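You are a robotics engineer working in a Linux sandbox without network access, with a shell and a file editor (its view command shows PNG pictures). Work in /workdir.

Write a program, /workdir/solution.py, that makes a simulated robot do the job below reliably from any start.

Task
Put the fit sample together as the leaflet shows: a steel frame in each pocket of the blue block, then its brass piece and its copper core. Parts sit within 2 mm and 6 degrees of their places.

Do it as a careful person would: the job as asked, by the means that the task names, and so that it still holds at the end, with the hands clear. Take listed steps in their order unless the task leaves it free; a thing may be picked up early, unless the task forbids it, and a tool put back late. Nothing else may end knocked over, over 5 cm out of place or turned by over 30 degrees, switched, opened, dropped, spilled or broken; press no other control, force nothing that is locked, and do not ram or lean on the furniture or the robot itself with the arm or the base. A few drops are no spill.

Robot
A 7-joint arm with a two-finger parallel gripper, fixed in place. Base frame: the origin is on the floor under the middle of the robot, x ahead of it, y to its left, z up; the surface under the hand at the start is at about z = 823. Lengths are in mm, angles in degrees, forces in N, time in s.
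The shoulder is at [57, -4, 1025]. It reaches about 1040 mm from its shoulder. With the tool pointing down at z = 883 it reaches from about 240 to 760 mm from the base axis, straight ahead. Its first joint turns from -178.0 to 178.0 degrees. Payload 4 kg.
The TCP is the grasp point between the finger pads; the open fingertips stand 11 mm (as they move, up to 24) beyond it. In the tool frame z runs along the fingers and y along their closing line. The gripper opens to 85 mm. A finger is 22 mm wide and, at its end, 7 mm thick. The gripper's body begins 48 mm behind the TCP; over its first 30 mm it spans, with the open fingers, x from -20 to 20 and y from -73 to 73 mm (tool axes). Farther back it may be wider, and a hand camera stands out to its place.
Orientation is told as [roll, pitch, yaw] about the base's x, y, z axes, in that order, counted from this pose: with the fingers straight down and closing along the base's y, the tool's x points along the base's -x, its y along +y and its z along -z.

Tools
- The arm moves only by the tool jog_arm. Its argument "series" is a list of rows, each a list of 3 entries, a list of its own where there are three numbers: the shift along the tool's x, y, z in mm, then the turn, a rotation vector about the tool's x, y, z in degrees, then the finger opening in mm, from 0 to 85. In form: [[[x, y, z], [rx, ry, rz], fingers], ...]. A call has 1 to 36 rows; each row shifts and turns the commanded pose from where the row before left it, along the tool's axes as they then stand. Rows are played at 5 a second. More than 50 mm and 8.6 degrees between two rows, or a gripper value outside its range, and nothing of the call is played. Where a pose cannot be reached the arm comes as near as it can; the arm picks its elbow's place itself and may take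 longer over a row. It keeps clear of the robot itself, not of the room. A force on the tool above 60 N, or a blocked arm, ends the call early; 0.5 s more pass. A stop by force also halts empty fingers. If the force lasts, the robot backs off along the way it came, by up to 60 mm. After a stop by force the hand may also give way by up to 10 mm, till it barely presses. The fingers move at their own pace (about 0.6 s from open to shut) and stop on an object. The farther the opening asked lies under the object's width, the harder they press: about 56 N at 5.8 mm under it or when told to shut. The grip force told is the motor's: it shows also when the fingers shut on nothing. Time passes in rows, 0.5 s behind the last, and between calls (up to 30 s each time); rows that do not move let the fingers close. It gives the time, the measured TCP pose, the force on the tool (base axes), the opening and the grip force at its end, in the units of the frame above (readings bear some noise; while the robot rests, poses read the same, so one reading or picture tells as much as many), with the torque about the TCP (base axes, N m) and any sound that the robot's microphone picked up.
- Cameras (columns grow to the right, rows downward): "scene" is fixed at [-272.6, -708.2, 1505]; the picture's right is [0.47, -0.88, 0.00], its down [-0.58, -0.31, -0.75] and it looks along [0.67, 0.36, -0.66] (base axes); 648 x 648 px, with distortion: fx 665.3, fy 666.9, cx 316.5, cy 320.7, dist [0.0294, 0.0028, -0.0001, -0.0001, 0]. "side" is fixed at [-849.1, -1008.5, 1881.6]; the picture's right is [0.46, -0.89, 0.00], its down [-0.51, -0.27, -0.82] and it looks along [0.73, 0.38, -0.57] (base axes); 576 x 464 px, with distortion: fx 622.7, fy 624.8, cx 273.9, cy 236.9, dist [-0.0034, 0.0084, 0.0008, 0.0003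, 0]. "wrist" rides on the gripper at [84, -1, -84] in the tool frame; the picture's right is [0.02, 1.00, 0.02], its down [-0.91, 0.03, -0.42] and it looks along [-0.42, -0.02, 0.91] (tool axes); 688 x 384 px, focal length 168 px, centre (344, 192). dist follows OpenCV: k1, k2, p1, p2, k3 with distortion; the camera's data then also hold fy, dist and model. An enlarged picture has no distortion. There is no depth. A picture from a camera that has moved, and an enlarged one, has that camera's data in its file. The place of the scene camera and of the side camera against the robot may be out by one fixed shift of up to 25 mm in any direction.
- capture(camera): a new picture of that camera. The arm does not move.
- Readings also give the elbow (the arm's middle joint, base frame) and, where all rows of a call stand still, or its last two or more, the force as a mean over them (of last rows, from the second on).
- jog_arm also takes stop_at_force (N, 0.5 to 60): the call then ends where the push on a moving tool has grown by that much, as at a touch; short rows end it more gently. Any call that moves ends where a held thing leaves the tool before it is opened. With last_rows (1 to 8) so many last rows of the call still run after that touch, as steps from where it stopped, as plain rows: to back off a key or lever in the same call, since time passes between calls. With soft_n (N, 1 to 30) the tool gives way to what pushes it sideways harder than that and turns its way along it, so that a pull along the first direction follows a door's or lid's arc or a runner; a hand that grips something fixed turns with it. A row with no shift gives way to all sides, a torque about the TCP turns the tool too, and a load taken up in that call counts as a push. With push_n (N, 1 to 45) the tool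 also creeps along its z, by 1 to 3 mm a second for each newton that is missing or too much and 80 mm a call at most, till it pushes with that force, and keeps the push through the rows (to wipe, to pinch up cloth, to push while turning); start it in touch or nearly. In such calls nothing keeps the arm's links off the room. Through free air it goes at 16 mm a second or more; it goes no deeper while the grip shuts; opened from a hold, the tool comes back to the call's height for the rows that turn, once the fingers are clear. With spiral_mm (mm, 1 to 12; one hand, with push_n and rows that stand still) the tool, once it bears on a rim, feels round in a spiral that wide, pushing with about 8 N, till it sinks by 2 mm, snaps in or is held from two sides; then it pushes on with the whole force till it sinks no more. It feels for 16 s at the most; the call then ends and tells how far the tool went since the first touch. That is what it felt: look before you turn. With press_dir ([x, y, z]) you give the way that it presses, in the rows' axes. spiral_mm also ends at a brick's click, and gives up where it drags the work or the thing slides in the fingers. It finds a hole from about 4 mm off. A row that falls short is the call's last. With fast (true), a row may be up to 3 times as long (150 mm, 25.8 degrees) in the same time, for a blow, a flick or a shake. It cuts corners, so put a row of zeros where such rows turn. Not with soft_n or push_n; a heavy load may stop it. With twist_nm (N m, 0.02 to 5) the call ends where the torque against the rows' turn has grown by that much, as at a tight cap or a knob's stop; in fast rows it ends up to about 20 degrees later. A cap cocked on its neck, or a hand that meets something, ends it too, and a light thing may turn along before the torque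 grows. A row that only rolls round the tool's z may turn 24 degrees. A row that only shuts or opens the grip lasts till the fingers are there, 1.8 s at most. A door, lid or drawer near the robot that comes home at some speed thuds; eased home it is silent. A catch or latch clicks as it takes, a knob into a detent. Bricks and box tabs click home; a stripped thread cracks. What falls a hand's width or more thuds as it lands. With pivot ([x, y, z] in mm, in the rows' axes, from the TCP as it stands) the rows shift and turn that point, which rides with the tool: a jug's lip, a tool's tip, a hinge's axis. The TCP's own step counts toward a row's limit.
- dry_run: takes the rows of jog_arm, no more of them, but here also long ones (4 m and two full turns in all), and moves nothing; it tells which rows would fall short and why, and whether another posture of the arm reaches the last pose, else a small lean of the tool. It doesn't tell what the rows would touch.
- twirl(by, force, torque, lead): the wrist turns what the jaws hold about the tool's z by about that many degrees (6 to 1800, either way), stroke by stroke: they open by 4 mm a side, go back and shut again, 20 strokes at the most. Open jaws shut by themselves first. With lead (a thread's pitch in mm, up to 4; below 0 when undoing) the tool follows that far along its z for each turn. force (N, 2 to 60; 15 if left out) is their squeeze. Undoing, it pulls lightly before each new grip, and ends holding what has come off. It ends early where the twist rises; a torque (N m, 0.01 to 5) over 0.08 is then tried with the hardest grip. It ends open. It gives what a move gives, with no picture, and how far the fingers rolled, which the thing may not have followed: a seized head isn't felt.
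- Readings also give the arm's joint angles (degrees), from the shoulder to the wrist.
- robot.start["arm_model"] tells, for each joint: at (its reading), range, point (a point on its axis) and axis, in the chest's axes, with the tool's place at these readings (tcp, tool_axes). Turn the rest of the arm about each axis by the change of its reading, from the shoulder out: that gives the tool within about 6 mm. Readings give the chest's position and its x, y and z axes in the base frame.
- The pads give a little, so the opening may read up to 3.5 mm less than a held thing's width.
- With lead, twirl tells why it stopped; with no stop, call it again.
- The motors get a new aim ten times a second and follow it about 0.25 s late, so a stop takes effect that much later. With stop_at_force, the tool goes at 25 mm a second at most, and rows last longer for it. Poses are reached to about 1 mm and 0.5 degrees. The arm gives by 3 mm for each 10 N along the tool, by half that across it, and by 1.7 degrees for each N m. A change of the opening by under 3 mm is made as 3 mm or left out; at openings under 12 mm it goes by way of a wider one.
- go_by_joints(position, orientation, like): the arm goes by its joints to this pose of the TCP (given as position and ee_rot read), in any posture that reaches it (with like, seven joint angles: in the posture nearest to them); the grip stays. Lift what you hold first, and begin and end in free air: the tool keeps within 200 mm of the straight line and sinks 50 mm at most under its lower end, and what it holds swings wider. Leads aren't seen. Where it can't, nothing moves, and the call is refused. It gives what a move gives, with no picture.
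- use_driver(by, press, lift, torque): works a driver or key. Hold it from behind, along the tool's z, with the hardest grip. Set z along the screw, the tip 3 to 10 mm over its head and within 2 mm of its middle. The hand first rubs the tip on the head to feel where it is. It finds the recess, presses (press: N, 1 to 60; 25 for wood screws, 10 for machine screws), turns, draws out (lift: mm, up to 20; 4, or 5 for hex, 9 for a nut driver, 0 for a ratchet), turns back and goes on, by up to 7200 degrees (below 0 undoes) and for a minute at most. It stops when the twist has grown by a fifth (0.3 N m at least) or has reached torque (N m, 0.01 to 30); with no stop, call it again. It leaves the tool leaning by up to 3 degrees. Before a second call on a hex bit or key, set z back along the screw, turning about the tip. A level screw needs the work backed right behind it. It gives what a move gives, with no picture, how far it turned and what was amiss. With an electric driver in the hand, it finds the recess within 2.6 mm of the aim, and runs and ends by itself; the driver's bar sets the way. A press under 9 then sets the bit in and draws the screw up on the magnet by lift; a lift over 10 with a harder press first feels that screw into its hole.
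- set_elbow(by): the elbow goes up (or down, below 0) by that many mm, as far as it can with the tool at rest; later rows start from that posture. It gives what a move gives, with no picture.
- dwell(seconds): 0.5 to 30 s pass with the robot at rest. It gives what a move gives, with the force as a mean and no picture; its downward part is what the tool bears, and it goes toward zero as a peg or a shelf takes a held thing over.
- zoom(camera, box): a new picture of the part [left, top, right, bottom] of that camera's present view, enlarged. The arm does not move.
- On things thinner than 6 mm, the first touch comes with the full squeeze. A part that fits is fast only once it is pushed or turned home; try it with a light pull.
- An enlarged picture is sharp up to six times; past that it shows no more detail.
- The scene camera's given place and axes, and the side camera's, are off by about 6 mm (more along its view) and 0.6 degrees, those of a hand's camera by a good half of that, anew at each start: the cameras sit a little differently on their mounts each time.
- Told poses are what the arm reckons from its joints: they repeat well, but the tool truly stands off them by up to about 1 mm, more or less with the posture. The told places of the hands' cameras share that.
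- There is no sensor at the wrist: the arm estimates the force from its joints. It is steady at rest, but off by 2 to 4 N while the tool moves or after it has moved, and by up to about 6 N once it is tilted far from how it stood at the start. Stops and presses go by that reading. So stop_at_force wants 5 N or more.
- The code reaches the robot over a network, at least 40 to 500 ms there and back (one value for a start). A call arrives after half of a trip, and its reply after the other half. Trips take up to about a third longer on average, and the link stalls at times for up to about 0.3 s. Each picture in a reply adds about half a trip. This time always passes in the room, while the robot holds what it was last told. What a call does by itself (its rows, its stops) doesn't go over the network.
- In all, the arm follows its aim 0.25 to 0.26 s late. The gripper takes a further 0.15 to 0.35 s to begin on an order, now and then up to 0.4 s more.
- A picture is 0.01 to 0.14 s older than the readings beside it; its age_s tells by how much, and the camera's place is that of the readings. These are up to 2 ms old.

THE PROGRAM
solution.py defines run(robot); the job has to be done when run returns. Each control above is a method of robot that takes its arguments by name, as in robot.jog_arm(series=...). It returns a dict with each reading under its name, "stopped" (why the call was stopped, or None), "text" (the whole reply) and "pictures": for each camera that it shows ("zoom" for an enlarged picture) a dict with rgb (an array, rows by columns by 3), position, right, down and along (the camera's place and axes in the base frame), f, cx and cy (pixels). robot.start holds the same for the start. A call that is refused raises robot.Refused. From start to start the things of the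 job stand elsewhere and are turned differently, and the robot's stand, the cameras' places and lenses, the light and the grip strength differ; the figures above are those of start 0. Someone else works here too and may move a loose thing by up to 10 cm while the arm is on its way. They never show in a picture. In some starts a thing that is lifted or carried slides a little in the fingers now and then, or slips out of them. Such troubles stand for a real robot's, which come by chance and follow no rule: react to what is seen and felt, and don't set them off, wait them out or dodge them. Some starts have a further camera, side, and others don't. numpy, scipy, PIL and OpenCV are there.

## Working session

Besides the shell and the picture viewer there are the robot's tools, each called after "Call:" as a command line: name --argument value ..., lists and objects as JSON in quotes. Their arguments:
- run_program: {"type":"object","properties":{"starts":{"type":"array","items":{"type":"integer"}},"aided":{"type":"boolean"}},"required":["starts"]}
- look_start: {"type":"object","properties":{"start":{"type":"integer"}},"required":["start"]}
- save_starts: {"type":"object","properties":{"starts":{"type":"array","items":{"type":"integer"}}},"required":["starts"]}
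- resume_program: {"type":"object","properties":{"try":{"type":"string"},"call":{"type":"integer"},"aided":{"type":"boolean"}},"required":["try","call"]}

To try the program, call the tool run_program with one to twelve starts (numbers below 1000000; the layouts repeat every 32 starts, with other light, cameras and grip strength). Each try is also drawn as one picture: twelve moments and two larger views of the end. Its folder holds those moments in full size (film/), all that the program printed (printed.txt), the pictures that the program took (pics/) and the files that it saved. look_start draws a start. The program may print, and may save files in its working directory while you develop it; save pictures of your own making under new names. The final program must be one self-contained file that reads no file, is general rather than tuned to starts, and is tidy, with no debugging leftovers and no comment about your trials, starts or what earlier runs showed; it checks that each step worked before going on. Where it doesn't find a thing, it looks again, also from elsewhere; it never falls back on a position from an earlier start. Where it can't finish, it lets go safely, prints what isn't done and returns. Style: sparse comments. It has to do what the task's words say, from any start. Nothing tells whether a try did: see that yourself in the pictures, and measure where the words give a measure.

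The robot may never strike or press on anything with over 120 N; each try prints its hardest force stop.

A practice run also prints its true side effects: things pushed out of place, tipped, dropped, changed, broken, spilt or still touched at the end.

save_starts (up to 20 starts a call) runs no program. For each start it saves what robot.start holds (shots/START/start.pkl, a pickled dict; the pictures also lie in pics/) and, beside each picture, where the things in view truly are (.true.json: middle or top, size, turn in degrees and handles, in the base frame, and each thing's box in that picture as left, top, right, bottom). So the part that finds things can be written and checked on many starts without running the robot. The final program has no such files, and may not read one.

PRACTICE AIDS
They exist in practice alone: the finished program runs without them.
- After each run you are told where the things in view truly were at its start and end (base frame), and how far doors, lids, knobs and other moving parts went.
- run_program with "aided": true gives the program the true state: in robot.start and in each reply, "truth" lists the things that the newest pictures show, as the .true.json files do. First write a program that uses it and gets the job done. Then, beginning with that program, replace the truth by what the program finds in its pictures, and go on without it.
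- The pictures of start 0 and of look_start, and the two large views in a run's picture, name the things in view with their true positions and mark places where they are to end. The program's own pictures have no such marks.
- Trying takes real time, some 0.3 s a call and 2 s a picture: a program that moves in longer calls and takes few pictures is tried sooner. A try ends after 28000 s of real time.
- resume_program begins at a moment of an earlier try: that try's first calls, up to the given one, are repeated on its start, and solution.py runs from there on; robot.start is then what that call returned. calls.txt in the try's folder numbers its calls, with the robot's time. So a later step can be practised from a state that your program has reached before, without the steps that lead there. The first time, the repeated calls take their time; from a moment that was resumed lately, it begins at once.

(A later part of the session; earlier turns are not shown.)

```bash
cd /workdir && sed -n 820,1160p solution.py
```

```text
    def __init__(self, robot):
        self.robot, self.arm = robot, Arm(robot)
        self.block = self.clutter = self.wood = self.held = self.in_hand = None
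        self.parts, self.last_seen, self.seated, self.first_views = {}, {}, set(), []

    @property
    def table(self):
        return self.block.top - BLOCK_TOP * self.block.scale[2]

    @property
    def middle(self):
        return np.append(self.block.p[:2], self.table)

    def sight_block(self, z):
        arm = self.arm
        for picture in self.robot.start["pictures"].values():
            slab = blue_slab(View(picture), z - 325)
            if slab and 250 < np.linalg.norm((slab[0] - arm.shoulder)[:2]) < 900:
                yield slab[0]
        for azimuth in (-40, 0, 40, -80, 80):
            yield np.append((arm.shoulder + 520 * spin(azimuth)[:, 0])[:2], z - 325)

    def find_block(self):
        arm = self.arm
        z = arm.pose[0][2] + 50
        arm.move(raised(arm.aim, 50))
        for place in self.sight_block(z):
            views, slabs = [], []
            for side in (-60, 60):
                arm.swing(arm.vantage(place, arm.azimuth(place) + side, 35, z))
                views.append(arm.look())
                slabs.append(blue_slab(views[-1], place[2]))
            if all(slabs):
                place = meeting_point([view.camera()[0] for view in views], [slab[0] for slab in slabs])
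                views = self.measure_block(place, slabs[0][1])
                if support(views, self.block) > 0.45:
                    return views
        raise Trouble("the blue block was not found")

    def measure_block(self, place, direction):
        arm, views = self.arm, []
        for side, tilt in ((90, 40), (105, 5), (0, 5), (-105, 5), (-90, 40)):
            arm.swing(arm.vantage(place, arm.azimuth(place) + side, tilt, place[2] + 250))
            views.append(arm.look(Body(BLOCK, place, spin(direction), np.ones(3)).corners(), 25))
        fits = []
        for way in (0, 180):
            arm.mount[:] = 0
            guess = Body(BLOCK, place, spin(direction + way), np.array([0.96, 0.96, 1]))
            block = fit_block(views, guess, arm.mount, 7)
            fits.append((support(views, block), block, arm.mount.copy()))
        _, self.block, arm.mount[:] = max(fits, key=first)
        return views

    def close_views(self):
        sides = (0, 30), (70, 20), (115, 0), (0, -10), (-115, 0), (-70, 20)
        return [self.arm.look(self.block.corners()) for side, tilt in sides if self.face(self.block.p, side, tilt, 70)]

    def calibrate(self, views, spread):
        """Refits the block and the camera's mount to more views."""
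        self.block = fit_block(views, self.block, self.arm.mount, spread, list(self.parts.values()))
        for name, body in self.parts.items():
            body = replace(body, scale=self.block.scale)
            self.parts[name] = body.moved(UP * (self.table - body.foot))

    def face(self, target, side, tilt, height):
        """Brings the camera to bear on a target from one side; false where there is no room for that."""
        arm, relief = self.arm, self.relief(8)
        for z in target[2] + height + np.arange(0, 160, 20):
            pose = arm.vantage(target, arm.azimuth(target) + side, tilt, z)
            if relief.headroom(self.outline_at(pose)) > 20:
                self.travel(pose)
                return True
        return False

    def survey(self):
        """Rows of pictures that cover the whole workplace."""
        arm, rows = self.arm, []
        radius, azimuth = np.linalg.norm((self.block.p - arm.shoulder)[:2]), arm.azimuth(self.block.p)
        for way, outward, tilt, count in ((1, -200, 0, 8), (-1, -90, 14, 8), (1, 50, 28, 9)):
            rows.append([])
            for heading in azimuth + way * np.linspace(-1, 1, count) * bearing((radius, 500)):
                R = attitude(heading, tilt)
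                p = arm.shoulder + (radius + outward) * spin(heading)[:, 0] - R @ arm.lens["position"]
                self.travel(arm.within_reach((np.append(p[:2], self.table + 330), R)))
                rows[-1].append(arm.look())
        return rows

    def read_survey(self, rows):
        """Notes the loose parts and all else that stands on the table."""
        views = sum(rows, [])
        self.first_views = self.first_views or views
        self.wood = tint_of(views, replace(self.block, scale=np.array([3, 4, 0.1])))
        self.parts = {name: body for name, body in self.parts.items() if body.lean > 1 or body.foot > self.table + 5}
        self.spot_standing(views, PLACES.keys() - self.parts, self.block.p, WORKPLACE)
        points = solid_points(rows, self.middle)
        bare = Relief(self.middle, self.bodies(), points[:0], 12).under(points) < self.table + 1
        self.clutter = in_company(in_company(points[bare & (points[:, 2] > self.table + 25)], 25, 10), 50, 25)
        return views

    def floor_plan(self, middle, extent, cell):
        """A grid on the table along the block: its origin, its steps and its size."""
        size, steps = tuple(int(length / cell) for length in extent), self.block.R * cell
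        return np.append((middle - steps[:, :2] @ size / 2)[:2], self.table), steps, size

    def has_room(self, body):
        points = body.world(np.vstack([body.shape.coarse[0], body.shape.bulk]))
        return all(other.shape.distance(other.local(points)).min() > -2.5 for other in self.bodies())

    def spot_standing(self, views, names, middle, extent, cell=1.25):
        """Notes where those of the named parts are that stand upright on the table."""
        (origin, steps, size), scale, matches = self.floor_plan(middle, extent, cell), self.block.scale, []
        for level in {PLACES[name][0] for name in names}:
            height = HEIGHTS[level] * scale[2]
            edges = blend(views, edge_field, origin + UP * (height - 0.4), steps, size)
            for name in set(names) & set(NAMES[level]):
                for score, column, row, angle in top_faces(edges, SHAPES[name], scale[0] / cell):
                    p = origin + steps @ (column, row, 0) + UP * height / 2
                    body = Body(SHAPES[name], p, self.block.R @ spin(angle), scale)
                    colour = likeness(tint_of(nearest_views(views, p), body) - self.wood, level)
                    matches.append((score * min(1, 0.5 + colour), name, body))
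        for score, name, body in sorted(matches, key=lambda match: -match[0]):
            alone = all(np.linalg.norm((other.p - body.p)[:2]) > 12 for other in self.bodies())
            if score > 0.3 and name not in self.parts and alone and self.has_room(body):
                near = nearest_views(views, body.p)
                body = refine(near, body, self.bodies(), spread=1.5)
                if support(near, body, self.bodies()) > 0.2:
                    self.parts[name] = body

    def patches(self, views, name, middle, extent, cell=2.5):
        """Places that have taken on the colour of a part since the first survey, the likeliest first."""
        (origin, steps, size), level = self.floor_plan(middle, extent, cell), PLACES[name][0]
        layers = origin + np.outer(range(4, 90, 10), UP)
        now, before = [np.stack([blend(some, lambda tone: likeness(tints(tone) - self.wood, level), layer, steps, size)
                                 for layer in layers]) for some in (views, self.first_views)]
        grid = (layers[:, None] + np.indices(size).T.reshape(-1, 2) @ steps[:, :2].T).reshape(-1, 3)
        alike = [body.moved(UP * 20) for other, body in self.parts.items() if PLACES[other][0] == level]
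        known = Relief(self.middle, alike, self.clutter[self.clutter[:, 2] > self.table + 75], 4)
        fresh = np.maximum(now - 0.7 * before, 0.3 * now) * (known.under(grid) < grid[:, 2]).reshape(now.shape)
        blur = SHAPES[name].radius / cell / 2.5
        score = ndimage.gaussian_filter(fresh, (0.7, blur, blur), mode="constant").ravel()
        score /= 1 + (np.linalg.norm((grid - middle)[:, :2], axis=1) / extent[0] * 2.5) ** 2
        for _ in range(3):
            p = grid[score.argmax()]
            yield p
            score[np.linalg.norm((grid - p)[:, :2], axis=1) < 35] = 0

    def identify(self, name, place):
        """Looks closely at a place from several sides; true if the part is there, in whatever attitude."""
        body, others = Body(SHAPES[name], place, np.eye(3), self.block.scale), self.bodies()
        views = [self.arm.look(place + lattice(50, 50, 25, step=50))
                 for side, tilt in ((-100, 25), (0, 30), (0, -5), (100, 25)) if self.face(place, side, tilt, 110)]
        reach = 9 + 1.5 * int(body.shape.radius / 3)
        borne, seen = 0, None
        for leans in ((0, 90), range(11, 85, 11)):
            if views and (borne < 0.55 or 4 < seen.lean < 86):
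                borne, seen = max((borne, seen), best_fit(
                    views, body, attitudes(body.shape, leans), lattice(reach, reach, 18), others, shift=(3, 3, 3),
                    rotation=(5, 5, 5)), key=first)
        if borne < 0.42 or not self.has_room(seen):
            return False
        self.parts[name] = seen.upright() if seen.lean < 3 else seen
        self.clutter = self.clutter[seen.shape.distance(seen.local(self.clutter)) > 12]
        return True

    def search(self, name):
        """Looks for a part around the place where it was last, and then everywhere."""
        def found_in(views, middle, extent):
            if name not in self.parts:
                self.spot_standing(views, [name], middle, extent)
            standing = [self.parts.pop(name).p] if name in self.parts else []
            return any(self.identify(name, p)
                       for p in itertools.chain(standing, self.patches(views, name, middle, extent)))

        if name in self.last_seen:
            place = np.append(self.last_seen[name][:2], self.table)
            around = np.array([(-60, -130), (-60, 0), (-60, 130), (70, 130), (70, 0), (70, -130)])
            views = [self.arm.look() for offset in around @ spin(self.arm.azimuth(place))[:, :2].T
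                     if self.face(place + offset, 0, 10, 220)]
            if views and found_in(views, place, (480, 480)):
                return True
        return found_in(self.read_survey(self.survey()), self.block.p, WORKPLACE)

    def bodies(self, without=None):
        fixings = [Body(BOX, self.middle, self.block.R, self.block.scale * reach / 10) for reach in (TABS, SCREWS)]
        return [*fixings, self.block] + [body for name, body in self.parts.items() if name != without]

    def relief(self, margin, without=None):
        clutter = self.clutter[self.clutter[:, 2] > self.table + (45 if margin < 5 else 0)]
        return Relief(self.middle, self.bodies(without), clutter, margin)

    def outline_at(self, pose):
        """Points on the hand and on what it holds, or else on the gap between its fingers."""
        width = self.arm.width
        load = self.in_hand.carried(ORIGIN, pose) if self.held else box(
            pose, (-11, 11), (-width / 2, width / 2), (0, tip_reach(width)))
        rings = [load.world(load.shape.coarse[0] * (share, share, 1)) for share in (1, 0.6, 0.2)]
        return np.vstack([hand_at(pose, width), *rings])

    def travel(self, goal):
        """Goes to a pose in free air, over whatever stands between."""
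        arm = self.arm
        stops = [goal] if self.clutter is None else self.way_to(goal)
        for stop in stops:
            arrived = arm.swing(stop)
            self.check_held()
            if not arrived:
                raise Trouble("the arm was stopped on its way")

    def way_to(self, goal):
        """Stops that lead up, across and down to a pose."""
        arm, bare, wide = self.arm, self.relief(0), self.relief(4)

        def clear(stops, relief, gap):
            return all(relief.headroom(self.outline_at(pose)) >= gap for pose in arm.sweep(stops))

        def ladder(pose, z):
            rungs = np.linspace(0, z - pose[0][2], max(0, int(np.ceil((z - pose[0][2]) / 70))) + 1)[1:]
            return [pose] + [arm.within_reach(raised(pose, rise)) for rise in rungs]

        for z in min(arm.pose[0][2], goal[0][2]) + np.arange(0, 400, 20):
            up, down = ladder(arm.pose, z), ladder(goal, z)
            if clear([up[-1], down[-1]], wide, 13) and all(
                    clear(leg, bare, min(5, bare.headroom(self.outline_at(leg[0])) - 2)) for leg in (up, down)):
                return up[1:] + down[::-1]
        raise Trouble("there is no free way for the hand")

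    def lose(self, name):
        self.last_seen[name] = self.parts.pop(name).p
        raise Trouble(f"the {name} is not where it should be")

    def let_go(self):
        name, body = self.held, self.in_hand.carried(ORIGIN, self.arm.pose)
        self.parts[name], self.held = body.upright() if body.lean < 6 else body, None
        return name

    def check_held(self):
        if self.held and self.arm.width < 7:
            self.lose(self.let_go())


# ---------------------------------------------------------------- the job

@dataclass
class Grasp:
    pose: tuple
    width: float
    opening: float
    cost: float


def closing_lines(name, body):
    """Directions along which the fingers can close on a part."""
    level, nest = PLACES[name]
    faces = [body.R @ spin(face + angle)[:, 0] for face in GRIP_FACES[level][nest]
             for angle in range(0, 360, 360 // body.shape.symmetry)]
    lines = [line for line in faces if abs(line[2]) < 0.45]
    if not lines:
        lines = [way * unit(np.cross(body.axis, UP)) for way in (1, -1)]
    return lines + [way * body.axis for way in (1, -1) if body.lean > 70]


def extents(body, R):
    """How wide a part is between two fingers with these axes, and how long the faces are that they meet."""
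    points = (body.world(body.shape.fine[0]) - body.p) @ R
    across = points @ unit(np.cross(body.axis @ R, (0, 1, 0)))
    width = np.ptp(points[np.abs(across) < 11, 1])
    return width, np.ptp(points[np.abs(points[:, 1]) > width / 2 - 1.2] @ unit(np.cross(R[2], (0, 1, 0))))


class Job(Bench):
    def __init__(self, robot):
        super().__init__(robot)
        self.missing, self.failed_grasps, self.area, self.last_support = set(), [], None, 0.0

    def goal(self, name, body):
        """The part as it is to sit in the block."""
        p = self.block.world(np.array([NESTS[PLACES[name][1]][0], 0, 0]))
        p[2] = self.block.top - POCKET * self.block.scale[2] + body.shape.half[2] * body.scale[2]
        return replace(body, p=p, R=self.block.R)

    def seat(self, name):
        level, nest = PLACES[name]
        return self.parts[NAMES[level - 1][nest]] if level else self.block

    def fingertips(self, name, R, share):
        """Where the fingertips go to take a part with these tool axes and this share of the full depth."""
        body, dip = self.parts[name], 11 * abs(R[2, 0])
        if body.lean > 45:
            above = body.top - body.p[2]
            anchor, sink = body.p, min(9, body.p[2] - self.table - 2.5 - dip) - (1 - share) * min(above + 5, 14)
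        else:
            sink = (GRIP_DEPTHS[PLACES[name][0]] * body.scale[2] * share - dip * 0.6) / 2
            anchor = body.p + body.axis * (body.shape.half[2] * body.scale[2] - sink)
        tips = anchor + np.append(np.clip(sink / -R[2, 2], 6, 14) * R[:2, 2], -sink)
        return tips - R[:, 1] * ((tips - anchor) @ R[:, 1])

    def grasps(self, name, offset, reliefs, hovering):
        """The ways to take a part where it is, that far off its middle; the best first."""
        arm, body, found = self.arm, self.parts[name], []
        for line, tilt in itertools.product(closing_lines(name, body), range(-35, 75, 5)):
            heading, options = bearing(line) + 90, []
            R = tipping(line * (1, 1, 0), line) @ attitude(heading, tilt)
            width, length = extents(body, R)
            if abs(offset) > length / 2 + 5:
                continue
            for spare, share in itertools.product((16, 10, 6), (1, 0.7)):
                tips = self.fingertips(name, R, share) + offset * spin(heading)[:, 0]
                pose, opening = (tips - tip_reach(width) * R[:, 2], R), min(85, width + spare)
                points = np.vstack([hand_at(pose, opening), hand_at(pose, width)])
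                if reliefs[0].headroom(points) > 1.5:
                    cost = abs(tilt) + 16 - spare + 60 * (1 - share) + 20 * (reliefs[1].headroom(points) < 2)
                    options.append(Grasp(pose, width, opening, cost + 60 * abs(line[2])))
            for grasp in sorted(options, key=lambda option: option.cost)[:1]:
                if arm.steers(grasp.pose, raised(grasp.pose, 45)):
                    change = hovering * min(25, 3 * arm.error(grasp.pose)[1])
                    failures = sum(max(apart(grasp.pose, failed.pose)) < 25 for failed in self.failed_grasps)
                    found.append(replace(grasp, cost=grasp.cost + arm.strain(grasp.pose) + change + 25 * failures))
        return sorted(found, key=lambda grasp: grasp.cost)

    def seatings(self, name, in_hand, width, reliefs):
        """Tool poses that have the held part in its place, with their costs."""
        goal = self.goal(name, in_hand)
        over = turn((180 * (in_hand.R[2, 2] > 0), 0, 0))
        for angle in range(0, 360, 360 // goal.shape.symmetry) if in_hand.lean < 50 else ():
            R = goal.R @ spin(angle) @ over @ in_hand.R.T
            pose = goal.p - R @ in_hand.p, R
            points = np.vstack([hand_at(pose, min(85, width + 8)), hand_at(pose, width)])
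            short, crowded = [max(0, 1.5 - relief.headroom(points)) for relief in reliefs]
            depth = self.seat(name).top - goal.foot
            if short < min(18, depth - 4) and self.arm.steers(raised(pose, short), raised(pose, depth + 20)):
                yield self.arm.strain(pose) + short + 20 * (crowded > short + 5), pose

    def free_spots(self, name):
        """Bare places among the things of the sample where the hand can easily take a part, the nearest first."""
        arm, relief = self.arm, self.relief(7, name)
        disc = np.vstack([repeated([(r, 0)], 24) for r in np.linspace(0, max(SHAPES[name].radius, 25) + 22, 6)])
        spots = []
        for spot in self.middle + lattice(360, 240, 0, step=30) @ self.block.R.T:
            regrip = spot + UP * 45, attitude(arm.azimuth(spot))
            if (cv2.pointPolygonTest(self.area, tuple(spot[:2]), True) > -15 and arm.steers(regrip, raised(regrip, 45))
                    and relief.headroom(spot + np.insert(disc, 2, 1, 1)) > 0):
```

```bash
cd /workdir && sed -n 1160,1479p solution.py
```

```text
                    and relief.headroom(spot + np.insert(disc, 2, 1, 1)) > 0):
                spots.append(spot)
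        near = self.parts[name].p if name in self.parts else arm.pose[0]
        return sorted(spots, key=lambda spot: np.linalg.norm(spot - near) + 1.2 * np.linalg.norm(spot - self.middle))

    def staging(self, in_hand, width, ups, spots, relief):
        """A tool pose that has the held part on one of the spots, with one of the given tool directions upward."""
        arm = self.arm
        for level in (tipping(up, UP) for up in ups if up[2] < -0.3):
            drop = in_hand.carried(ORIGIN, (np.zeros(3), level))
            for spot, side in itertools.product(spots, sorted(range(-120, 121, 40), key=abs)):
                R = spin(arm.azimuth(spot) + side - heading_of(level)) @ level
                pose = spot + UP * (drop.p[2] - drop.foot) - R @ in_hand.p, R
                if relief.headroom(hand_at(pose, min(85, width + 10))) > 1 and arm.steers(pose, raised(pose, 45)):
                    return pose
        return None

    def choose_grasp(self, name, to_seat, hovering=False):
        """The best grasp that can seat the part, or else stand it up somewhere better, or else just move it there."""
        body, reliefs = self.parts[name], (self.relief(1 if hovering else 2, name), self.relief(7, name))
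        grasps, least, best = [], 130, None
        for offset in (0, 6, -6, 11, -11, 16, -16):
            for grasp in self.grasps(name, offset, reliefs, hovering):
                grasps.append(grasp)
                if to_seat and grasp.cost < least:
                    for cost, _ in self.seatings(name, body.carried(grasp.pose, ORIGIN), grasp.width, reliefs):
                        if grasp.cost + cost < least:
                            least, best = grasp.cost + cost, grasp
            if best:
                return best
        spots = self.free_spots(name)[:25]
        for stand_up, grasp in itertools.product((True, False), grasps):
            in_hand = body.carried(grasp.pose, ORIGIN)
            up = -in_hand.axis if stand_up else grasp.pose[1][2]
            if up[2] < -0.39 and self.staging(in_hand, grasp.width, [up], spots, reliefs[1]):
                return grasp
        raise Crowded(f"there is no room to take the {name}")

    def clear_over(self, pose, gap=17):
        return raised(pose, max(0, gap - self.relief(2).headroom(self.outline_at(pose))))

    def inspect(self, name, spread=3.0):
        """Looks at a loose part from where the hand is, and notes where exactly it is."""
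        body, others = self.parts[name], self.bodies(name)
        views = [self.arm.look(body.corners())]
        if body.lean < 1:
            seen = refine(views, body, others, stretch=0.02, spread=spread)
        else:
            seen = refine(views, body, others, (3, 3, 0.2), (0.5, 0.5, 5), spread=spread)
        if support(views, seen, others) < 0.45:
            self.lose(name)
        self.parts[name] = seen

    def pick(self, name, to_seat=True):
        grasp = self.choose_grasp(name, to_seat)
        try:
            grasp = self.hover(name, grasp, to_seat)
            self.take(name, grasp)
        except Trouble:
            self.failed_grasps.append(grasp)
            raise

    def hover(self, name, grasp, to_seat):
        """Brings the open hand over a part, and gives the grasp as corrected by a look from there."""
        arm = self.arm
        for _ in range(3):
            arm.grip(grasp.opening)
            self.travel(self.clear_over(grasp.pose))
            self.inspect(name)
            grasp = self.choose_grasp(name, to_seat, hovering=True)
            over = np.append(grasp.pose[0][:2], arm.pose[0][2]), grasp.pose[1]
            if max(arm.error(over)) < 8:
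                arm.grip(grasp.opening)
                arm.settle(over)
                return grasp
        raise Trouble(f"the {name} does not keep its place")

    def take(self, name, grasp):
        arm, body = self.arm, self.parts[name]
        if not arm.move(grasp.pose, 5, stop_at_force=10):
            self.lose(name)
        self.inspect(name, 1.5)
        if np.linalg.norm(self.parts[name].p - body.p) > 4:
            raise Trouble(f"the {name} has moved")
        arm.grip(0)
        if not -9 < arm.width - grasp.width < 4:
            self.lose(name)
        self.held, self.in_hand = name, self.parts.pop(name).carried(arm.pose, ORIGIN)
        self.in_hand, self.last_support = self.in_hand.moved((0, -self.in_hand.p[1], 0)), 0.72
        arm.move(self.clear_over(arm.aim), 8)
        self.measure_held()

    def measure_held(self, also=()):
        """Sees how the part sits in the fingers; gives the view, or None where the part can't be made out."""
        self.check_held()
        arm, body = self.arm, self.in_hand.carried(ORIGIN, self.arm.pose)
        view, axes = arm.look(np.vstack([body.corners(), *also]), 14), arm.pose[1]
        coloured = np.minimum(1, 4 * likeness(tints(view.tone) - self.wood, PLACES[self.held][0]))
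        freedom = dict(shift=(2, 1, 2), rotation=(1, 4, 1), axes=axes)

        def likeliest(fits):
            return max(fits, key=lambda f: support([view], f[0], enough=0.5) + view.overlap(f[0], coloured) - f[1])[0]

        fits = [(refine([view], body, spread=spread, **freedom), doubt) for spread, doubt in ((0.8, 0), (2.5, 0.01))]
        seen = likeliest(fits)
        if support([view], seen) < self.last_support - 0.06 or np.abs(seen.corners() - body.corners()).max() > 1.5:
            sight = unit(body.p - view.camera()[0])
            turns = [turn(axes[:, 1] * swing) @ body.R @ spin(roll) for swing in range(-60, 61, 5)
                     for roll in ((0, 30) if body.shape.symmetry == 6 else (0,))]
            shifts = np.outer(lattice(24, step=1), np.cross(sight, axes[:, 1]))
            slid = [best_fit([view], body.moved(sight * depth), turns, shifts, tries=2, **freedom)[1]
                    for depth in range(-12, 25, 4)]
            seen = likeliest(fits + [(seen, 0.08) for seen in slid])
        borne = support([view], seen)
        if borne < 0.42:
            return None
        self.in_hand, self.last_support = seen.carried(arm.pose, ORIGIN), borne
        return view

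    def deliver(self, name):
        """Puts the held part in its place or, where that does not work, stands it on the table."""
        arm, reliefs, touches = self.arm, (self.relief(2), self.relief(7)), 0
        for _ in range(6):
            seatings = [(cost + arm.error(pose)[1] / 30, pose)
                        for cost, pose in self.seatings(name, self.in_hand, arm.width, reliefs)]
            if not seatings or touches > 2:
                break
            pose = min(seatings, key=first)[1]
            goal = self.in_hand.carried(ORIGIN, pose)
            self.travel(self.clear_over(pose))
            if self.line_up(name, goal, pose):
                if self.lower_in(name, goal, feel=touches > 0):
                    self.release()
                    if not self.confirm(name):
                        self.lose(name)
                    return
                touches += 1
            arm.move(self.clear_over(arm.aim), 5)
            self.check_held()
        self.stand_aside()

    def drift(self, view, part):
        """How far off their known places one view shows the block and the other parts in it."""
        fixed = [self.block] + [self.parts[name] for name in self.seated if SHAPES[name] is not part.shape]
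        return fit(lambda x: [(view, body.moved(x), [part] + [other.moved(x) for other in fixed if other is not body])
                              for body in fixed], (1, 1, 1), narrowing(1.2))

    def line_up(self, name, goal, planned):
        """Brings the held part just over its seat, judging both in the same picture; false if it has slid much."""
        arm, seat = self.arm, self.seat(name)
        for look in range(5):
            view = self.measure_held([goal.moved(UP * 5).corners()])
            R = goal.R @ self.in_hand.R.T
            if view is None or np.linalg.norm(turn_of(R @ planned[1].T)) > 6:
                break
            shift = self.drift(view, self.in_hand.carried(ORIGIN, arm.pose))
            over = goal.p + shift + UP * (seat.top + 4 - goal.foot) - R @ self.in_hand.p, R
            close = max(arm.error(over)) < 1.5
            if not close:
                arm.move((np.append(over[0][:2], max(over[0][2], arm.pose[0][2])), R))
                if not arm.move(over, 4, stop_at_force=10):
                    break
            arm.settle(over)
            if close and look:
                return True
        return False

    def lower_in(self, name, goal, feel):
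        """Lowers the held part into its seat as far as the fingers have room."""
        arm, relief = self.arm, self.relief(2)

        def to_go():
            fingers = relief.headroom(hand_at(arm.pose, arm.width)) - 1.5
            return min(fingers, self.in_hand.carried(ORIGIN, arm.pose).foot - goal.foot)

        for force in (10, 20, None) if feel else (None,):
            if arm.move(raised(arm.aim, -np.clip(to_go(), 0, 8)), 1.5, stop_at_force=12) and to_go() > 0.5:
                arm.move(raised(arm.aim, -to_go()), 3, stop_at_force=20)
            self.check_held()
            if to_go() < 2.5:
                return True
            if force:
                arm.feel_in(force)
        return False

    def stand_aside(self):
        """Puts the held part down on a free spot of the table, upright if the hand can do so."""
        arm = self.arm
        for _ in range(3):
            pose = self.staging(self.in_hand, arm.width, [-self.in_hand.axis, arm.pose[1][2], -UP],
                                self.free_spots(self.held), self.relief(7))
            if pose is None:
                raise Trouble(f"there is no room to put the {self.held} down")
            goal = self.in_hand.carried(ORIGIN, pose)
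            self.travel(self.clear_over(pose))
            self.measure_held()
            R = goal.R @ self.in_hand.R.T
            if np.linalg.norm(turn_of(R @ pose[1].T)) < 5:
                pose = goal.p - R @ self.in_hand.p, R
                break
        arm.move(self.clear_over(pose))
        for force in (8, 16):
            if arm.pose[0][2] > pose[0][2] + 2:
                arm.move(raised(pose, -1.5), 2, stop_at_force=force)
        self.check_held()
        self.release()

    def release(self):
        arm = self.arm
        self.let_go()
        arm.grip(arm.width + 9)
        arm.move(self.clear_over(arm.aim), 8)

    def sits(self, name):
        """Whether a picture from where the hand is shows the part in its place."""
        goal, others = self.goal(name, self.parts[name]), self.bodies(name)
        views = [self.arm.look(goal.corners(), 15)]
        goal = goal.moved(self.drift(views[0], goal))
        seen = refine(views, goal, others, (0.1, 0.1, 3), (0, 0, 1), spread=1.5)
        return support(views, seen, others) > 0.45 and np.linalg.norm(seen.p - goal.p) < 2.5

    def confirm(self, name):
        goal = self.goal(name, self.parts[name])
        if np.linalg.norm((self.parts[name].p - goal.p)[:2]) < 5 and self.sits(name):
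            self.parts[name] = goal
            self.seated.add(name)
        return name in self.seated

    def make_room(self, name):
        """Moves the nearest loose part away from one that it crowds."""
        def distance(other):
            return np.linalg.norm(self.parts[other].p - self.parts[name].p)

        for other in sorted(set(self.parts) - self.seated - {name}, key=distance):
            if distance(other) < 110:
                with contextlib.suppress(Crowded):
                    self.pick(other, to_seat=False)
                    return self.stand_aside()
        self.lose(name)

    def back_off(self):
        arm = self.arm
        if not self.held:
            arm.grip(arm.opening or max(20, arm.width + 9))
        arm.move(self.clear_over(raised(arm.pose, max(0, self.table + 115 - arm.pose[0][2]))), 8)

    def advance(self, name):
        """Takes one run at putting a part in, from whatever state things are in."""
        self.check_held()
        if self.held not in (None, name):
            self.stand_aside()
        if self.held is None:
            for other in PLACES.keys() - self.parts - self.missing:
                if other not in self.parts and not self.search(other):
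                    self.missing.add(other)
            if name not in self.parts or self.confirm(name):
                return
            try:
                self.pick(name)
            except Crowded:
                return self.make_room(name)
        self.deliver(name)

    def install(self, name):
        self.missing.discard(name)
        for _ in range(5):
            if name in self.seated | self.missing:
                return
            try:
                self.advance(name)
            except (Trouble, self.robot.Refused):
                self.back_off()

    def review(self, names):
        """Looks once more at the parts of one pocket, from other sides too while any is in doubt."""
        arm, p = self.arm, self.parts[names[0]].p
        for side in (0, -80, 80):
            if names:
                self.travel(arm.within_reach(self.clear_over((p, attitude(arm.azimuth(p) + side)))))
                names = [name for name in names if not self.sits(name)]
        self.seated -= set(names)

    def do(self):
        views = self.find_block()
        rows = self.survey()
        self.calibrate(sum(rows, views), 4)
        self.read_survey(rows)
        self.calibrate(views + self.close_views(), 2.5)
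        self.area = cv2.convexHull(np.float32(np.vstack([body.corners()[:, :2] for body in self.bodies()])))
        for names in NAMES:
            for name in names * 3:
                self.install(name)
            if not self.seated.issuperset(names):
                raise Trouble("a step of the leaflet could not be finished")
        for nest in zip(*NAMES):
            self.review(nest)

    def withdraw(self):
        """Puts down what the hand may still hold, and takes the hand clear."""
        arm = self.arm
        if self.held:
            with contextlib.suppress(Trouble):
                self.stand_aside()
        if self.held:
            arm.move(raised(arm.pose, self.table - self.in_hand.carried(ORIGIN, arm.pose).foot), 3, stop_at_force=10)
            self.release()
        if self.clutter is not None:
            self.back_off()
            self.face(self.block.p, 0, 10, 180)


def run(robot):
    job = Job(robot)
    for stage in (job.do, job.withdraw):
        try:
            stage()
        except Exception as trouble:
            print(f"Stopped: {trouble}.")
    left = [name for name in PLACES if name not in job.seated]
    print(f"Not done, not seen in place: {', '.join(left)}." if left else "All nine parts are seen in their places.")
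```

Call:
run_program --starts '[200,201,202,203,204,205,206,207,208,209,210,211]'

```text
start 200: the program ran to its end; ended at 465 s after 320 calls; force stops 0; side effects: none; picture: runs/025_start200/film.png
truly, at the start (base frame, mm): square frame middle [587.0, -409.0, 708.0], turned 65.0 degrees; cross piece middle [321.0, -290.0, 713.0], turned -20.0 degrees; square core middle [489.0, -485.0, 719.0], turned -180.0 degrees; hexagon frame middle [495.0, -152.0, 708.0], turned 76.0 degrees; splined piece middle [381.0, -589.0, 713.0], turned -150.0 degrees; hexagon core middle [398.0, -359.0, 719.0], turned -59.0 degrees; oblong frame middle [541.0, -618.0, 708.0], turned -118.0 degrees; waisted piece middle [570.0, -527.0, 713.0], turned 77.0 degrees; oblong core middle [621.0, -333.0, 719.0], turned -115.0 degrees
truly, at the end (base frame, mm): square frame middle [530.0, -335.0, 717.0], turned 49.0 degrees; cross piece middle [531.0, -335.0, 723.0], turned -41.0 degrees; square core middle [531.0, -335.0, 728.0], turned -131.0 degrees; hexagon frame middle [482.0, -389.0, 717.0], turned 48.0 degrees; splined piece middle [483.0, -389.0, 723.0], turned 168.0 degrees; hexagon core middle [482.0, -389.0, 728.0], turned -72.0 degrees; oblong frame middle [436.0, -442.0, 717.0], turned -131.0 degrees; waisted piece middle [436.0, -442.0, 723.0], turned 49.0 degrees; oblong core middle [436.0, -442.0, 728.0], turned -131.0 degrees; filter carton middle [396.0, -771.0, 766.0], turned -132.0 degrees
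All nine parts are seen in their places.

start 201: the program ran to its end; ended at 463 s after 335 calls; force stops 0; side effects: none; picture: runs/025_start201/film.png
truly, at the start (base frame, mm): square frame middle [411.0, -691.0, 689.0], turned 168.0 degrees; cross piece middle [488.0, -507.0, 695.0], turned 145.0 degrees; square core middle [665.0, -413.0, 700.0], turned 1.0 degrees; hexagon frame middle [606.0, -213.0, 689.0], turned -104.0 degrees; splined piece middle [410.0, -308.0, 695.0], turned -115.0 degrees; hexagon core middle [395.0, -455.0, 700.0], turned -54.0 degrees; oblong frame middle [497.0, -230.0, 689.0], turned -65.0 degrees; waisted piece middle [333.0, -428.0, 695.0], turned -131.0 degrees; oblong core middle [421.0, -591.0, 700.0], turned 8.0 degrees; leaflet middle [775.0, -503.0, 810.0], turned -123.0 degrees; filter carton middle [750.0, -132.0, 749.0], turned -58.0 degrees
truly, at the end (base frame, mm): square frame middle [543.0, -310.0, 698.0], turned -120.0 degrees; cross piece middle [542.0, -310.0, 704.0], turned -120.0 degrees; square core middle [542.0, -310.0, 709.0], turned -30.0 degrees; hexagon frame middle [509.0, -370.0, 698.0], turned -60.0 degrees; splined piece middle [509.0, -370.0, 704.0], turned -120.0 degrees; hexagon core middle [509.0, -370.0, 709.0], turned -59.0 degrees; oblong frame middle [475.0, -427.0, 698.0], turned -120.0 degrees; waisted piece middle [475.0, -427.0, 704.0], turned -120.0 degrees; oblong core middle [475.0, -427.0, 709.0], turned 60.0 degrees; leaflet middle [775.0, -503.0, 810.0], turned -123.0 degrees; filter carton middle [750.0, -132.0, 749.0], turned -58.0 degrees
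All nine parts are seen in their places.

start 202: the program ran to its end; ended at 759 s after 473 calls; force stops 0; side effects: none; picture: runs/025_start202/film.png
truly, at the start (base frame, mm): square frame middle [284.0, -658.0, 755.0], turned 95.0 degrees; cross piece middle [170.0, -542.0, 761.0], turned 108.0 degrees; square core middle [296.0, -598.0, 767.0], turned 62.0 degrees; hexagon frame middle [404.0, -243.0, 755.0], turned 19.0 degrees; splined piece middle [37.0, -731.0, 761.0], turned -68.0 degrees; hexagon core middle [426.0, -610.0, 767.0], turned 74.0 degrees; oblong frame middle [429.0, -350.0, 755.0], turned -105.0 degrees; waisted piece middle [118.0, -677.0, 761.0], turned 109.0 degrees; oblong core middle [487.0, -584.0, 767.0], turned -167.0 degrees; cutting gel tub middle [201.0, -348.0, 795.0], turned -80.0 degrees
truly, at the end (base frame, mm): square frame middle [407.0, -452.0, 765.0], turned -57.0 degrees; cross piece middle [407.0, -451.0, 771.0], turned 123.0 degrees; square core middle [407.0, -451.0, 777.0], turned 33.0 degrees; hexagon frame middle [344.0, -492.0, 765.0], turned -27.0 degrees; splined piece middle [344.0, -492.0, 771.0], turned 32.0 degrees; hexagon core middle [345.0, -492.0, 777.0], turned 93.0 degrees; oblong frame middle [283.0, -531.0, 765.0], turned -148.0 degrees; waisted piece middle [283.0, -532.0, 771.0], turned -148.0 degrees; oblong core middle [283.0, -532.0, 777.0], turned -148.0 degrees; cutting gel tub middle [201.0, -348.0, 795.0], turned -80.0 degrees; large round billet middle [254.0, -842.0, 808.0], turned -105.0 degrees
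All nine parts are seen in their places.

start 203: the program ran to its end; ended at 514 s after 338 calls; force stops 0; side effects: none; picture: runs/025_start203/film.png
truly, at the start (base frame, mm): square frame middle [401.0, -316.0, 736.0], turned -123.0 degrees; cross piece middle [606.0, -233.0, 742.0], turned 11.0 degrees; square core middle [477.0, -160.0, 747.0], turned 165.0 degrees; hexagon frame middle [691.0, -141.0, 736.0], turned -76.0 degrees; splined piece middle [439.0, -260.0, 742.0], turned 135.0 degrees; hexagon core middle [232.0, -472.0, 747.0], turned -104.0 degrees; oblong frame middle [462.0, -95.0, 736.0], turned -81.0 degrees; waisted piece middle [368.0, -398.0, 742.0], turned 46.0 degrees; oblong core middle [558.0, -489.0, 747.0], turned 113.0 degrees
truly, at the end (base frame, mm): square frame middle [557.0, -291.0, 746.0], turned -131.0 degrees; cross piece middle [557.0, -292.0, 751.0], turned -41.0 degrees; square core middle [557.0, -292.0, 757.0], turned -132.0 degrees; hexagon frame middle [513.0, -343.0, 746.0], turned -131.0 degrees; splined piece middle [513.0, -343.0, 751.0], turned 109.0 degrees; hexagon core middle [513.0, -343.0, 757.0], turned 169.0 degrees; oblong frame middle [469.0, -392.0, 746.0], turned -131.0 degrees; waisted piece middle [469.0, -392.0, 751.0], turned 49.0 degrees; oblong core middle [469.0, -393.0, 757.0], turned 49.0 degrees; cutting gel tub middle [299.0, -607.0, 776.0], turned 20.0 degrees; leaflet middle [849.0, -433.0, 849.0], turned -114.0 degrees
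All nine parts are seen in their places.

start 204: the program ran to its end; ended at 398 s after 298 calls; force stops 0; side effects: none; picture: runs/025_start204/film.png
truly, at the start (base frame, mm): square frame middle [256.0, -342.0, 920.0], turned 118.0 degrees; cross piece middle [516.0, -272.0, 927.0], turned -80.0 degrees; square core middle [569.0, -368.0, 934.0], turned 5.0 degrees; hexagon frame middle [67.0, -486.0, 920.0], turned -31.0 degrees; splined piece middle [374.0, -650.0, 927.0], turned -109.0 degrees; hexagon core middle [598.0, -419.0, 934.0], turned -177.0 degrees; oblong frame middle [454.0, -89.0, 920.0], turned 60.0 degrees; waisted piece middle [592.0, -303.0, 927.0], turned 115.0 degrees; oblong core middle [470.0, -474.0, 934.0], turned -72.0 degrees; filter carton middle [709.0, -109.0, 983.0], turned -75.0 degrees
truly, at the end (base frame, mm): square frame middle [447.0, -335.0, 932.0], turned 133.0 degrees; cross piece middle [447.0, -335.0, 939.0], turned -137.0 degrees; square core middle [447.0, -335.0, 947.0], turned 43.0 degrees; hexagon frame middle [389.0, -390.0, 932.0], turned -17.0 degrees; splined piece middle [389.0, -390.0, 939.0], turned -77.0 degrees; hexagon core middle [389.0, -390.0, 947.0], turned 163.0 degrees; oblong frame middle [333.0, -443.0, 932.0], turned 43.0 degrees; waisted piece middle [333.0, -443.0, 939.0], turned 44.0 degrees; oblong core middle [333.0, -443.0, 947.0], turned -136.0 degrees; leaflet middle [590.0, -696.0, 1065.0], turned -138.0 degrees; filter carton middle [709.0, -109.0, 983.0], turned -75.0 degrees
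All nine parts are seen in their places.

start 205: the program ran to its end; ended at 509 s after 378 calls; force stops 0; side effects: none; picture: runs/025_start205/film.png
truly, at the start (base frame, mm): square frame middle [456.0, -384.0, 687.0], turned 33.0 degrees; cross piece middle [468.0, -636.0, 692.0], turned -91.0 degrees; square core middle [522.0, -520.0, 698.0], turned 171.0 degrees; hexagon frame middle [620.0, -486.0, 687.0], turned -116.0 degrees; splined piece middle [327.0, -665.0, 692.0], turned 53.0 degrees; hexagon core middle [315.0, -441.0, 698.0], turned 52.0 degrees; oblong frame middle [685.0, -386.0, 687.0], turned 85.0 degrees; waisted piece middle [486.0, -206.0, 692.0], turned -26.0 degrees; oblong core middle [305.0, -597.0, 698.0], turned 49.0 degrees; way oil bottle middle [351.0, -275.0, 774.0], turned -127.0 degrees
truly, at the end (base frame, mm): square frame middle [494.0, -463.0, 696.0], turned 50.0 degrees; cross piece middle [494.0, -463.0, 701.0], turned -40.0 degrees; square core middle [494.0, -463.0, 707.0], turned 140.0 degrees; hexagon frame middle [445.0, -522.0, 696.0], turned -130.0 degrees; splined piece middle [445.0, -522.0, 701.0], turned 110.0 degrees; hexagon core middle [445.0, -522.0, 707.0], turned 50.0 degrees; oblong frame middle [398.0, -579.0, 696.0], turned 50.0 degrees; waisted piece middle [398.0, -579.0, 701.0], turned -130.0 degrees; oblong core middle [398.0, -579.0, 707.0], turned 50.0 degrees; way oil bottle middle [351.0, -275.0, 774.0], turned -127.0 degrees; leaflet middle [760.0, -732.0, 794.0], turned -126.0 degrees
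All nine parts are seen in their places.

start 206: the program ran to its end; ended at 522 s after 363 calls; force stops 0; side effects: none; picture: runs/025_start206/film.png
truly, at the start (base frame, mm): square frame middle [508.0, -412.0, 819.0], turned 47.0 degrees; cross piece middle [587.0, -485.0, 825.0], turned -139.0 degrees; square core middle [384.0, -460.0, 832.0], turned -101.0 degrees; hexagon frame middle [366.0, -79.0, 819.0], turned -163.0 degrees; splined piece middle [327.0, -423.0, 825.0], turned 69.0 degrees; hexagon core middle [375.0, 0.0, 832.0], turned -23.0 degrees; oblong frame middle [541.0, -37.0, 819.0], turned -144.0 degrees; waisted piece middle [652.0, -119.0, 825.0], turned 169.0 degrees; oblong core middle [441.0, 52.0, 832.0], turned 74.0 degrees
truly, at the end (base frame, mm): square frame middle [506.0, -134.0, 829.0], turned 79.0 degrees; cross piece middle [506.0, -135.0, 836.0], turned -101.0 degrees; square core middle [506.0, -135.0, 842.0], turned -101.0 degrees; hexagon frame middle [491.0, -209.0, 829.0], turned -162.0 degrees; splined piece middle [491.0, -209.0, 836.0], turned 138.0 degrees; hexagon core middle [491.0, -209.0, 842.0], turned -42.0 degrees; oblong frame middle [476.0, -282.0, 829.0], turned -102.0 degrees; waisted piece middle [475.0, -282.0, 836.0], turned -102.0 degrees; oblong core middle [476.0, -282.0, 842.0], turned 79.0 degrees; leaflet middle [857.0, -311.0, 965.0], turned -101.0 degrees
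All nine parts are seen in their places.

start 207: the program ran to its end; ended at 983 s after 524 calls; force stops 0; side effects: none; picture: runs/025_start207/film.png
truly, at the start (base frame, mm): square frame middle [347.0, -7.0, 693.0], turned -101.0 degrees; cross piece middle [686.0, -313.0, 698.0], turned -9.0 degrees; square core middle [533.0, -283.0, 704.0], turned 95.0 degrees; hexagon frame middle [694.0, -120.0, 693.0], turned 136.0 degrees; splined piece middle [419.0, -266.0, 698.0], turned -139.0 degrees; hexagon core middle [619.0, -345.0, 704.0], turned 146.0 degrees; oblong frame middle [359.0, -455.0, 693.0], turned -168.0 degrees; waisted piece middle [417.0, 64.0, 698.0], turned -174.0 degrees; oblong core middle [704.0, 158.0, 704.0], turned 26.0 degrees
truly, at the end (base frame, mm): square frame middle [521.0, -39.0, 702.0], turned -98.0 degrees; cross piece middle [522.0, -39.0, 707.0], turned 82.0 degrees; square core middle [522.0, -39.0, 713.0], turned 81.0 degrees; hexagon frame middle [511.0, -110.0, 702.0], turned 82.0 degrees; splined piece middle [511.0, -110.0, 707.0], turned -98.0 degrees; hexagon core middle [511.0, -110.0, 713.0], turned 145.0 degrees; oblong frame middle [502.0, -180.0, 702.0], turned -98.0 degrees; waisted piece middle [502.0, -180.0, 707.0], turned 82.0 degrees; oblong core middle [502.0, -180.0, 713.0], turned -98.0 degrees; leaflet middle [893.0, -104.0, 796.0], turned -102.0 degrees
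All nine parts are seen in their places.

start 208: the program ran to its end; ended at 533 s after 334 calls; force stops 0; side effects: none; picture: runs/025_start208/film.png
truly, at the start (base frame, mm): square frame middle [580.0, -176.0, 767.0], turned 65.0 degrees; cross piece middle [761.0, -255.0, 773.0], turned 142.0 degrees; square core middle [446.0, -597.0, 779.0], turned 175.0 degrees; hexagon frame middle [338.0, -654.0, 767.0], turned -71.0 degrees; splined piece middle [637.0, -524.0, 773.0], turned -60.0 degrees; hexagon core middle [350.0, -343.0, 779.0], turned -105.0 degrees; oblong frame middle [387.0, -562.0, 767.0], turned 73.0 degrees; waisted piece middle [481.0, -227.0, 773.0], turned 160.0 degrees; oblong core middle [599.0, -269.0, 779.0], turned -174.0 degrees
truly, at the end (base frame, mm): square frame middle [559.0, -371.0, 777.0], turned 46.0 degrees; cross piece middle [559.0, -371.0, 783.0], turned 135.0 degrees; square core middle [559.0, -371.0, 789.0], turned -135.0 degrees; hexagon frame middle [505.0, -425.0, 777.0], turned -75.0 degrees; splined piece middle [505.0, -425.0, 783.0], turned -75.0 degrees; hexagon core middle [505.0, -425.0, 789.0], turned -75.0 degrees; oblong frame middle [453.0, -479.0, 777.0], turned 45.0 degrees; waisted piece middle [453.0, -479.0, 783.0], turned -135.0 degrees; oblong core middle [454.0, -479.0, 789.0], turned -135.0 degrees; way oil bottle middle [207.0, -421.0, 853.0], turned -94.0 degrees; leaflet middle [816.0, -626.0, 892.0], turned -146.0 degrees
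All nine parts are seen in their places.

start 209: the program ran to its end; ended at 939 s after 474 calls; force stops 0; side effects: none; picture: runs/025_start209/film.png
truly, at the start (base frame, mm): square frame middle [167.0, -393.0, 766.0], turned -46.0 degrees; cross piece middle [50.0, -629.0, 772.0], turned 83.0 degrees; square core middle [354.0, -580.0, 779.0], turned 128.0 degrees; hexagon frame middle [239.0, -365.0, 766.0], turned -151.0 degrees; splined piece middle [302.0, -628.0, 772.0], turned -47.0 degrees; hexagon core middle [462.0, -462.0, 779.0], turned 146.0 degrees; oblong frame middle [223.0, -692.0, 766.0], turned -163.0 degrees; waisted piece middle [105.0, -545.0, 772.0], turned -97.0 degrees; oblong core middle [583.0, -247.0, 779.0], turned 146.0 degrees; wire basket middle [479.0, -69.0, 840.0], turned 70.0 degrees
truly, at the end (base frame, mm): square frame middle [347.0, -424.0, 776.0], turned -48.0 degrees; cross piece middle [347.0, -424.0, 783.0], turned 132.0 degrees; square core middle [347.0, -424.0, 789.0], turned 132.0 degrees; hexagon frame middle [293.0, -474.0, 776.0], turned -138.0 degrees; splined piece middle [293.0, -474.0, 783.0], turned -18.0 degrees; hexagon core middle [292.0, -474.0, 789.0], turned 102.0 degrees; oblong frame middle [240.0, -522.0, 776.0], turned -138.0 degrees; waisted piece middle [241.0, -522.0, 783.0], turned 42.0 degrees; oblong core middle [241.0, -522.0, 789.0], turned 43.0 degrees; leaflet middle [617.0, -661.0, 887.0], turned -141.0 degrees
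All nine parts are seen in their places.

start 210: the program ran to its end; ended at 527 s after 317 calls; force stops 0; side effects: none; picture: runs/025_start210/film.png
truly, at the start (base frame, mm): square frame middle [606.0, -409.0, 715.0], turned -125.0 degrees; cross piece middle [495.0, -489.0, 721.0], turned -156.0 degrees; square core middle [437.0, -574.0, 727.0], turned -45.0 degrees; hexagon frame middle [318.0, -612.0, 715.0], turned 93.0 degrees; splined piece middle [549.0, -111.0, 721.0], turned 134.0 degrees; hexagon core middle [384.0, -240.0, 727.0], turned -88.0 degrees; oblong frame middle [232.0, -253.0, 715.0], turned 149.0 degrees; waisted piece middle [360.0, -178.0, 721.0], turned -170.0 degrees; oblong core middle [548.0, 1.0, 727.0], turned 36.0 degrees
truly, at the end (base frame, mm): square frame middle [473.0, -256.0, 725.0], turned -37.0 degrees; cross piece middle [473.0, -255.0, 730.0], turned -127.0 degrees; square core middle [473.0, -256.0, 736.0], turned -37.0 degrees; hexagon frame middle [428.0, -315.0, 725.0], turned 112.0 degrees; splined piece middle [428.0, -315.0, 730.0], turned 112.0 degrees; hexagon core middle [428.0, -315.0, 736.0], turned -68.0 degrees; oblong frame middle [383.0, -372.0, 725.0], turned -128.0 degrees; waisted piece middle [383.0, -371.0, 730.0], turned -128.0 degrees; oblong core middle [383.0, -371.0, 736.0], turned 53.0 degrees; leaflet middle [705.0, -581.0, 831.0], turned -131.0 degrees
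All nine parts are seen in their places.

start 211: the program ran to its end; ended at 589 s after 393 calls; force stops 0; side effects: none; picture: runs/025_start211/film.png
truly, at the start (base frame, mm): square frame middle [681.0, -221.0, 747.0], turned -80.0 degrees; cross piece middle [565.0, -512.0, 753.0], turned 30.0 degrees; square core middle [275.0, -253.0, 759.0], turned -178.0 degrees; hexagon frame middle [604.0, 67.0, 747.0], turned 69.0 degrees; splined piece middle [596.0, -35.0, 753.0], turned -162.0 degrees; hexagon core middle [379.0, -239.0, 759.0], turned -148.0 degrees; oblong frame middle [650.0, -314.0, 747.0], turned -74.0 degrees; waisted piece middle [403.0, -446.0, 753.0], turned -162.0 degrees; oblong core middle [309.0, -563.0, 759.0], turned -76.0 degrees; large round billet middle [163.0, -435.0, 807.0], turned -74.0 degrees; way oil bottle middle [443.0, -101.0, 834.0], turned -137.0 degrees
truly, at the end (base frame, mm): square frame middle [536.0, -206.0, 757.0], turned -31.0 degrees; cross piece middle [536.0, -206.0, 763.0], turned 60.0 degrees; square core middle [536.0, -206.0, 769.0], turned 149.0 degrees; hexagon frame middle [497.0, -273.0, 757.0], turned 59.0 degrees; splined piece middle [497.0, -273.0, 763.0], turned 119.0 degrees; hexagon core middle [497.0, -273.0, 769.0], turned 179.0 degrees; oblong frame middle [459.0, -339.0, 757.0], turned -120.0 degrees; waisted piece middle [459.0, -339.0, 763.0], turned -120.0 degrees; oblong core middle [459.0, -339.0, 769.0], turned -119.0 degrees; way oil bottle middle [443.0, -101.0, 834.0], turned -137.0 degrees; large round billet middle [163.0, -435.0, 807.0], turned -74.0 degrees; cutting gel tub middle [800.0, -25.0, 793.0], turned 55.0 degrees
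All nine parts are seen in their places.
```

```bash
cd /workdir && ls runs/025_start207 && ls runs/025_start207/pics | head -5 && head -30 runs/025_start207/calls.txt | cut -c1-220 && cat runs/025_start207/printed.txt | cut -c1-400
```

```text
calls.txt
film
film.png
pics
printed.txt
solution.py
000_scene.json
000_scene.png
000_side.json
000_side.png
000_wrist.json
1 1.5 s jog_arm
2 7.2 s go_by_joints
3 7.6 s zoom
4 20.9 s go_by_joints
5 21.3 s zoom
6 24.1 s go_by_joints
7 24.6 s zoom
8 27.4 s go_by_joints
9 27.8 s zoom
10 34.7 s go_by_joints
11 35.1 s zoom
12 42.0 s go_by_joints
13 42.3 s zoom
14 45.8 s go_by_joints
15 46.2 s zoom
16 56.1 s go_by_joints
17 56.4 s zoom
18 58.2 s go_by_joints
19 58.7 s zoom
20 60.7 s go_by_joints
21 61.0 s zoom
22 62.9 s go_by_joints
23 63.3 s zoom
24 65.2 s go_by_joints
25 65.6 s zoom
26 67.5 s go_by_joints
27 67.9 s zoom
28 69.7 s go_by_joints
29 70.1 s zoom
30 72.0 s go_by_joints
All nine parts are seen in their places.
```

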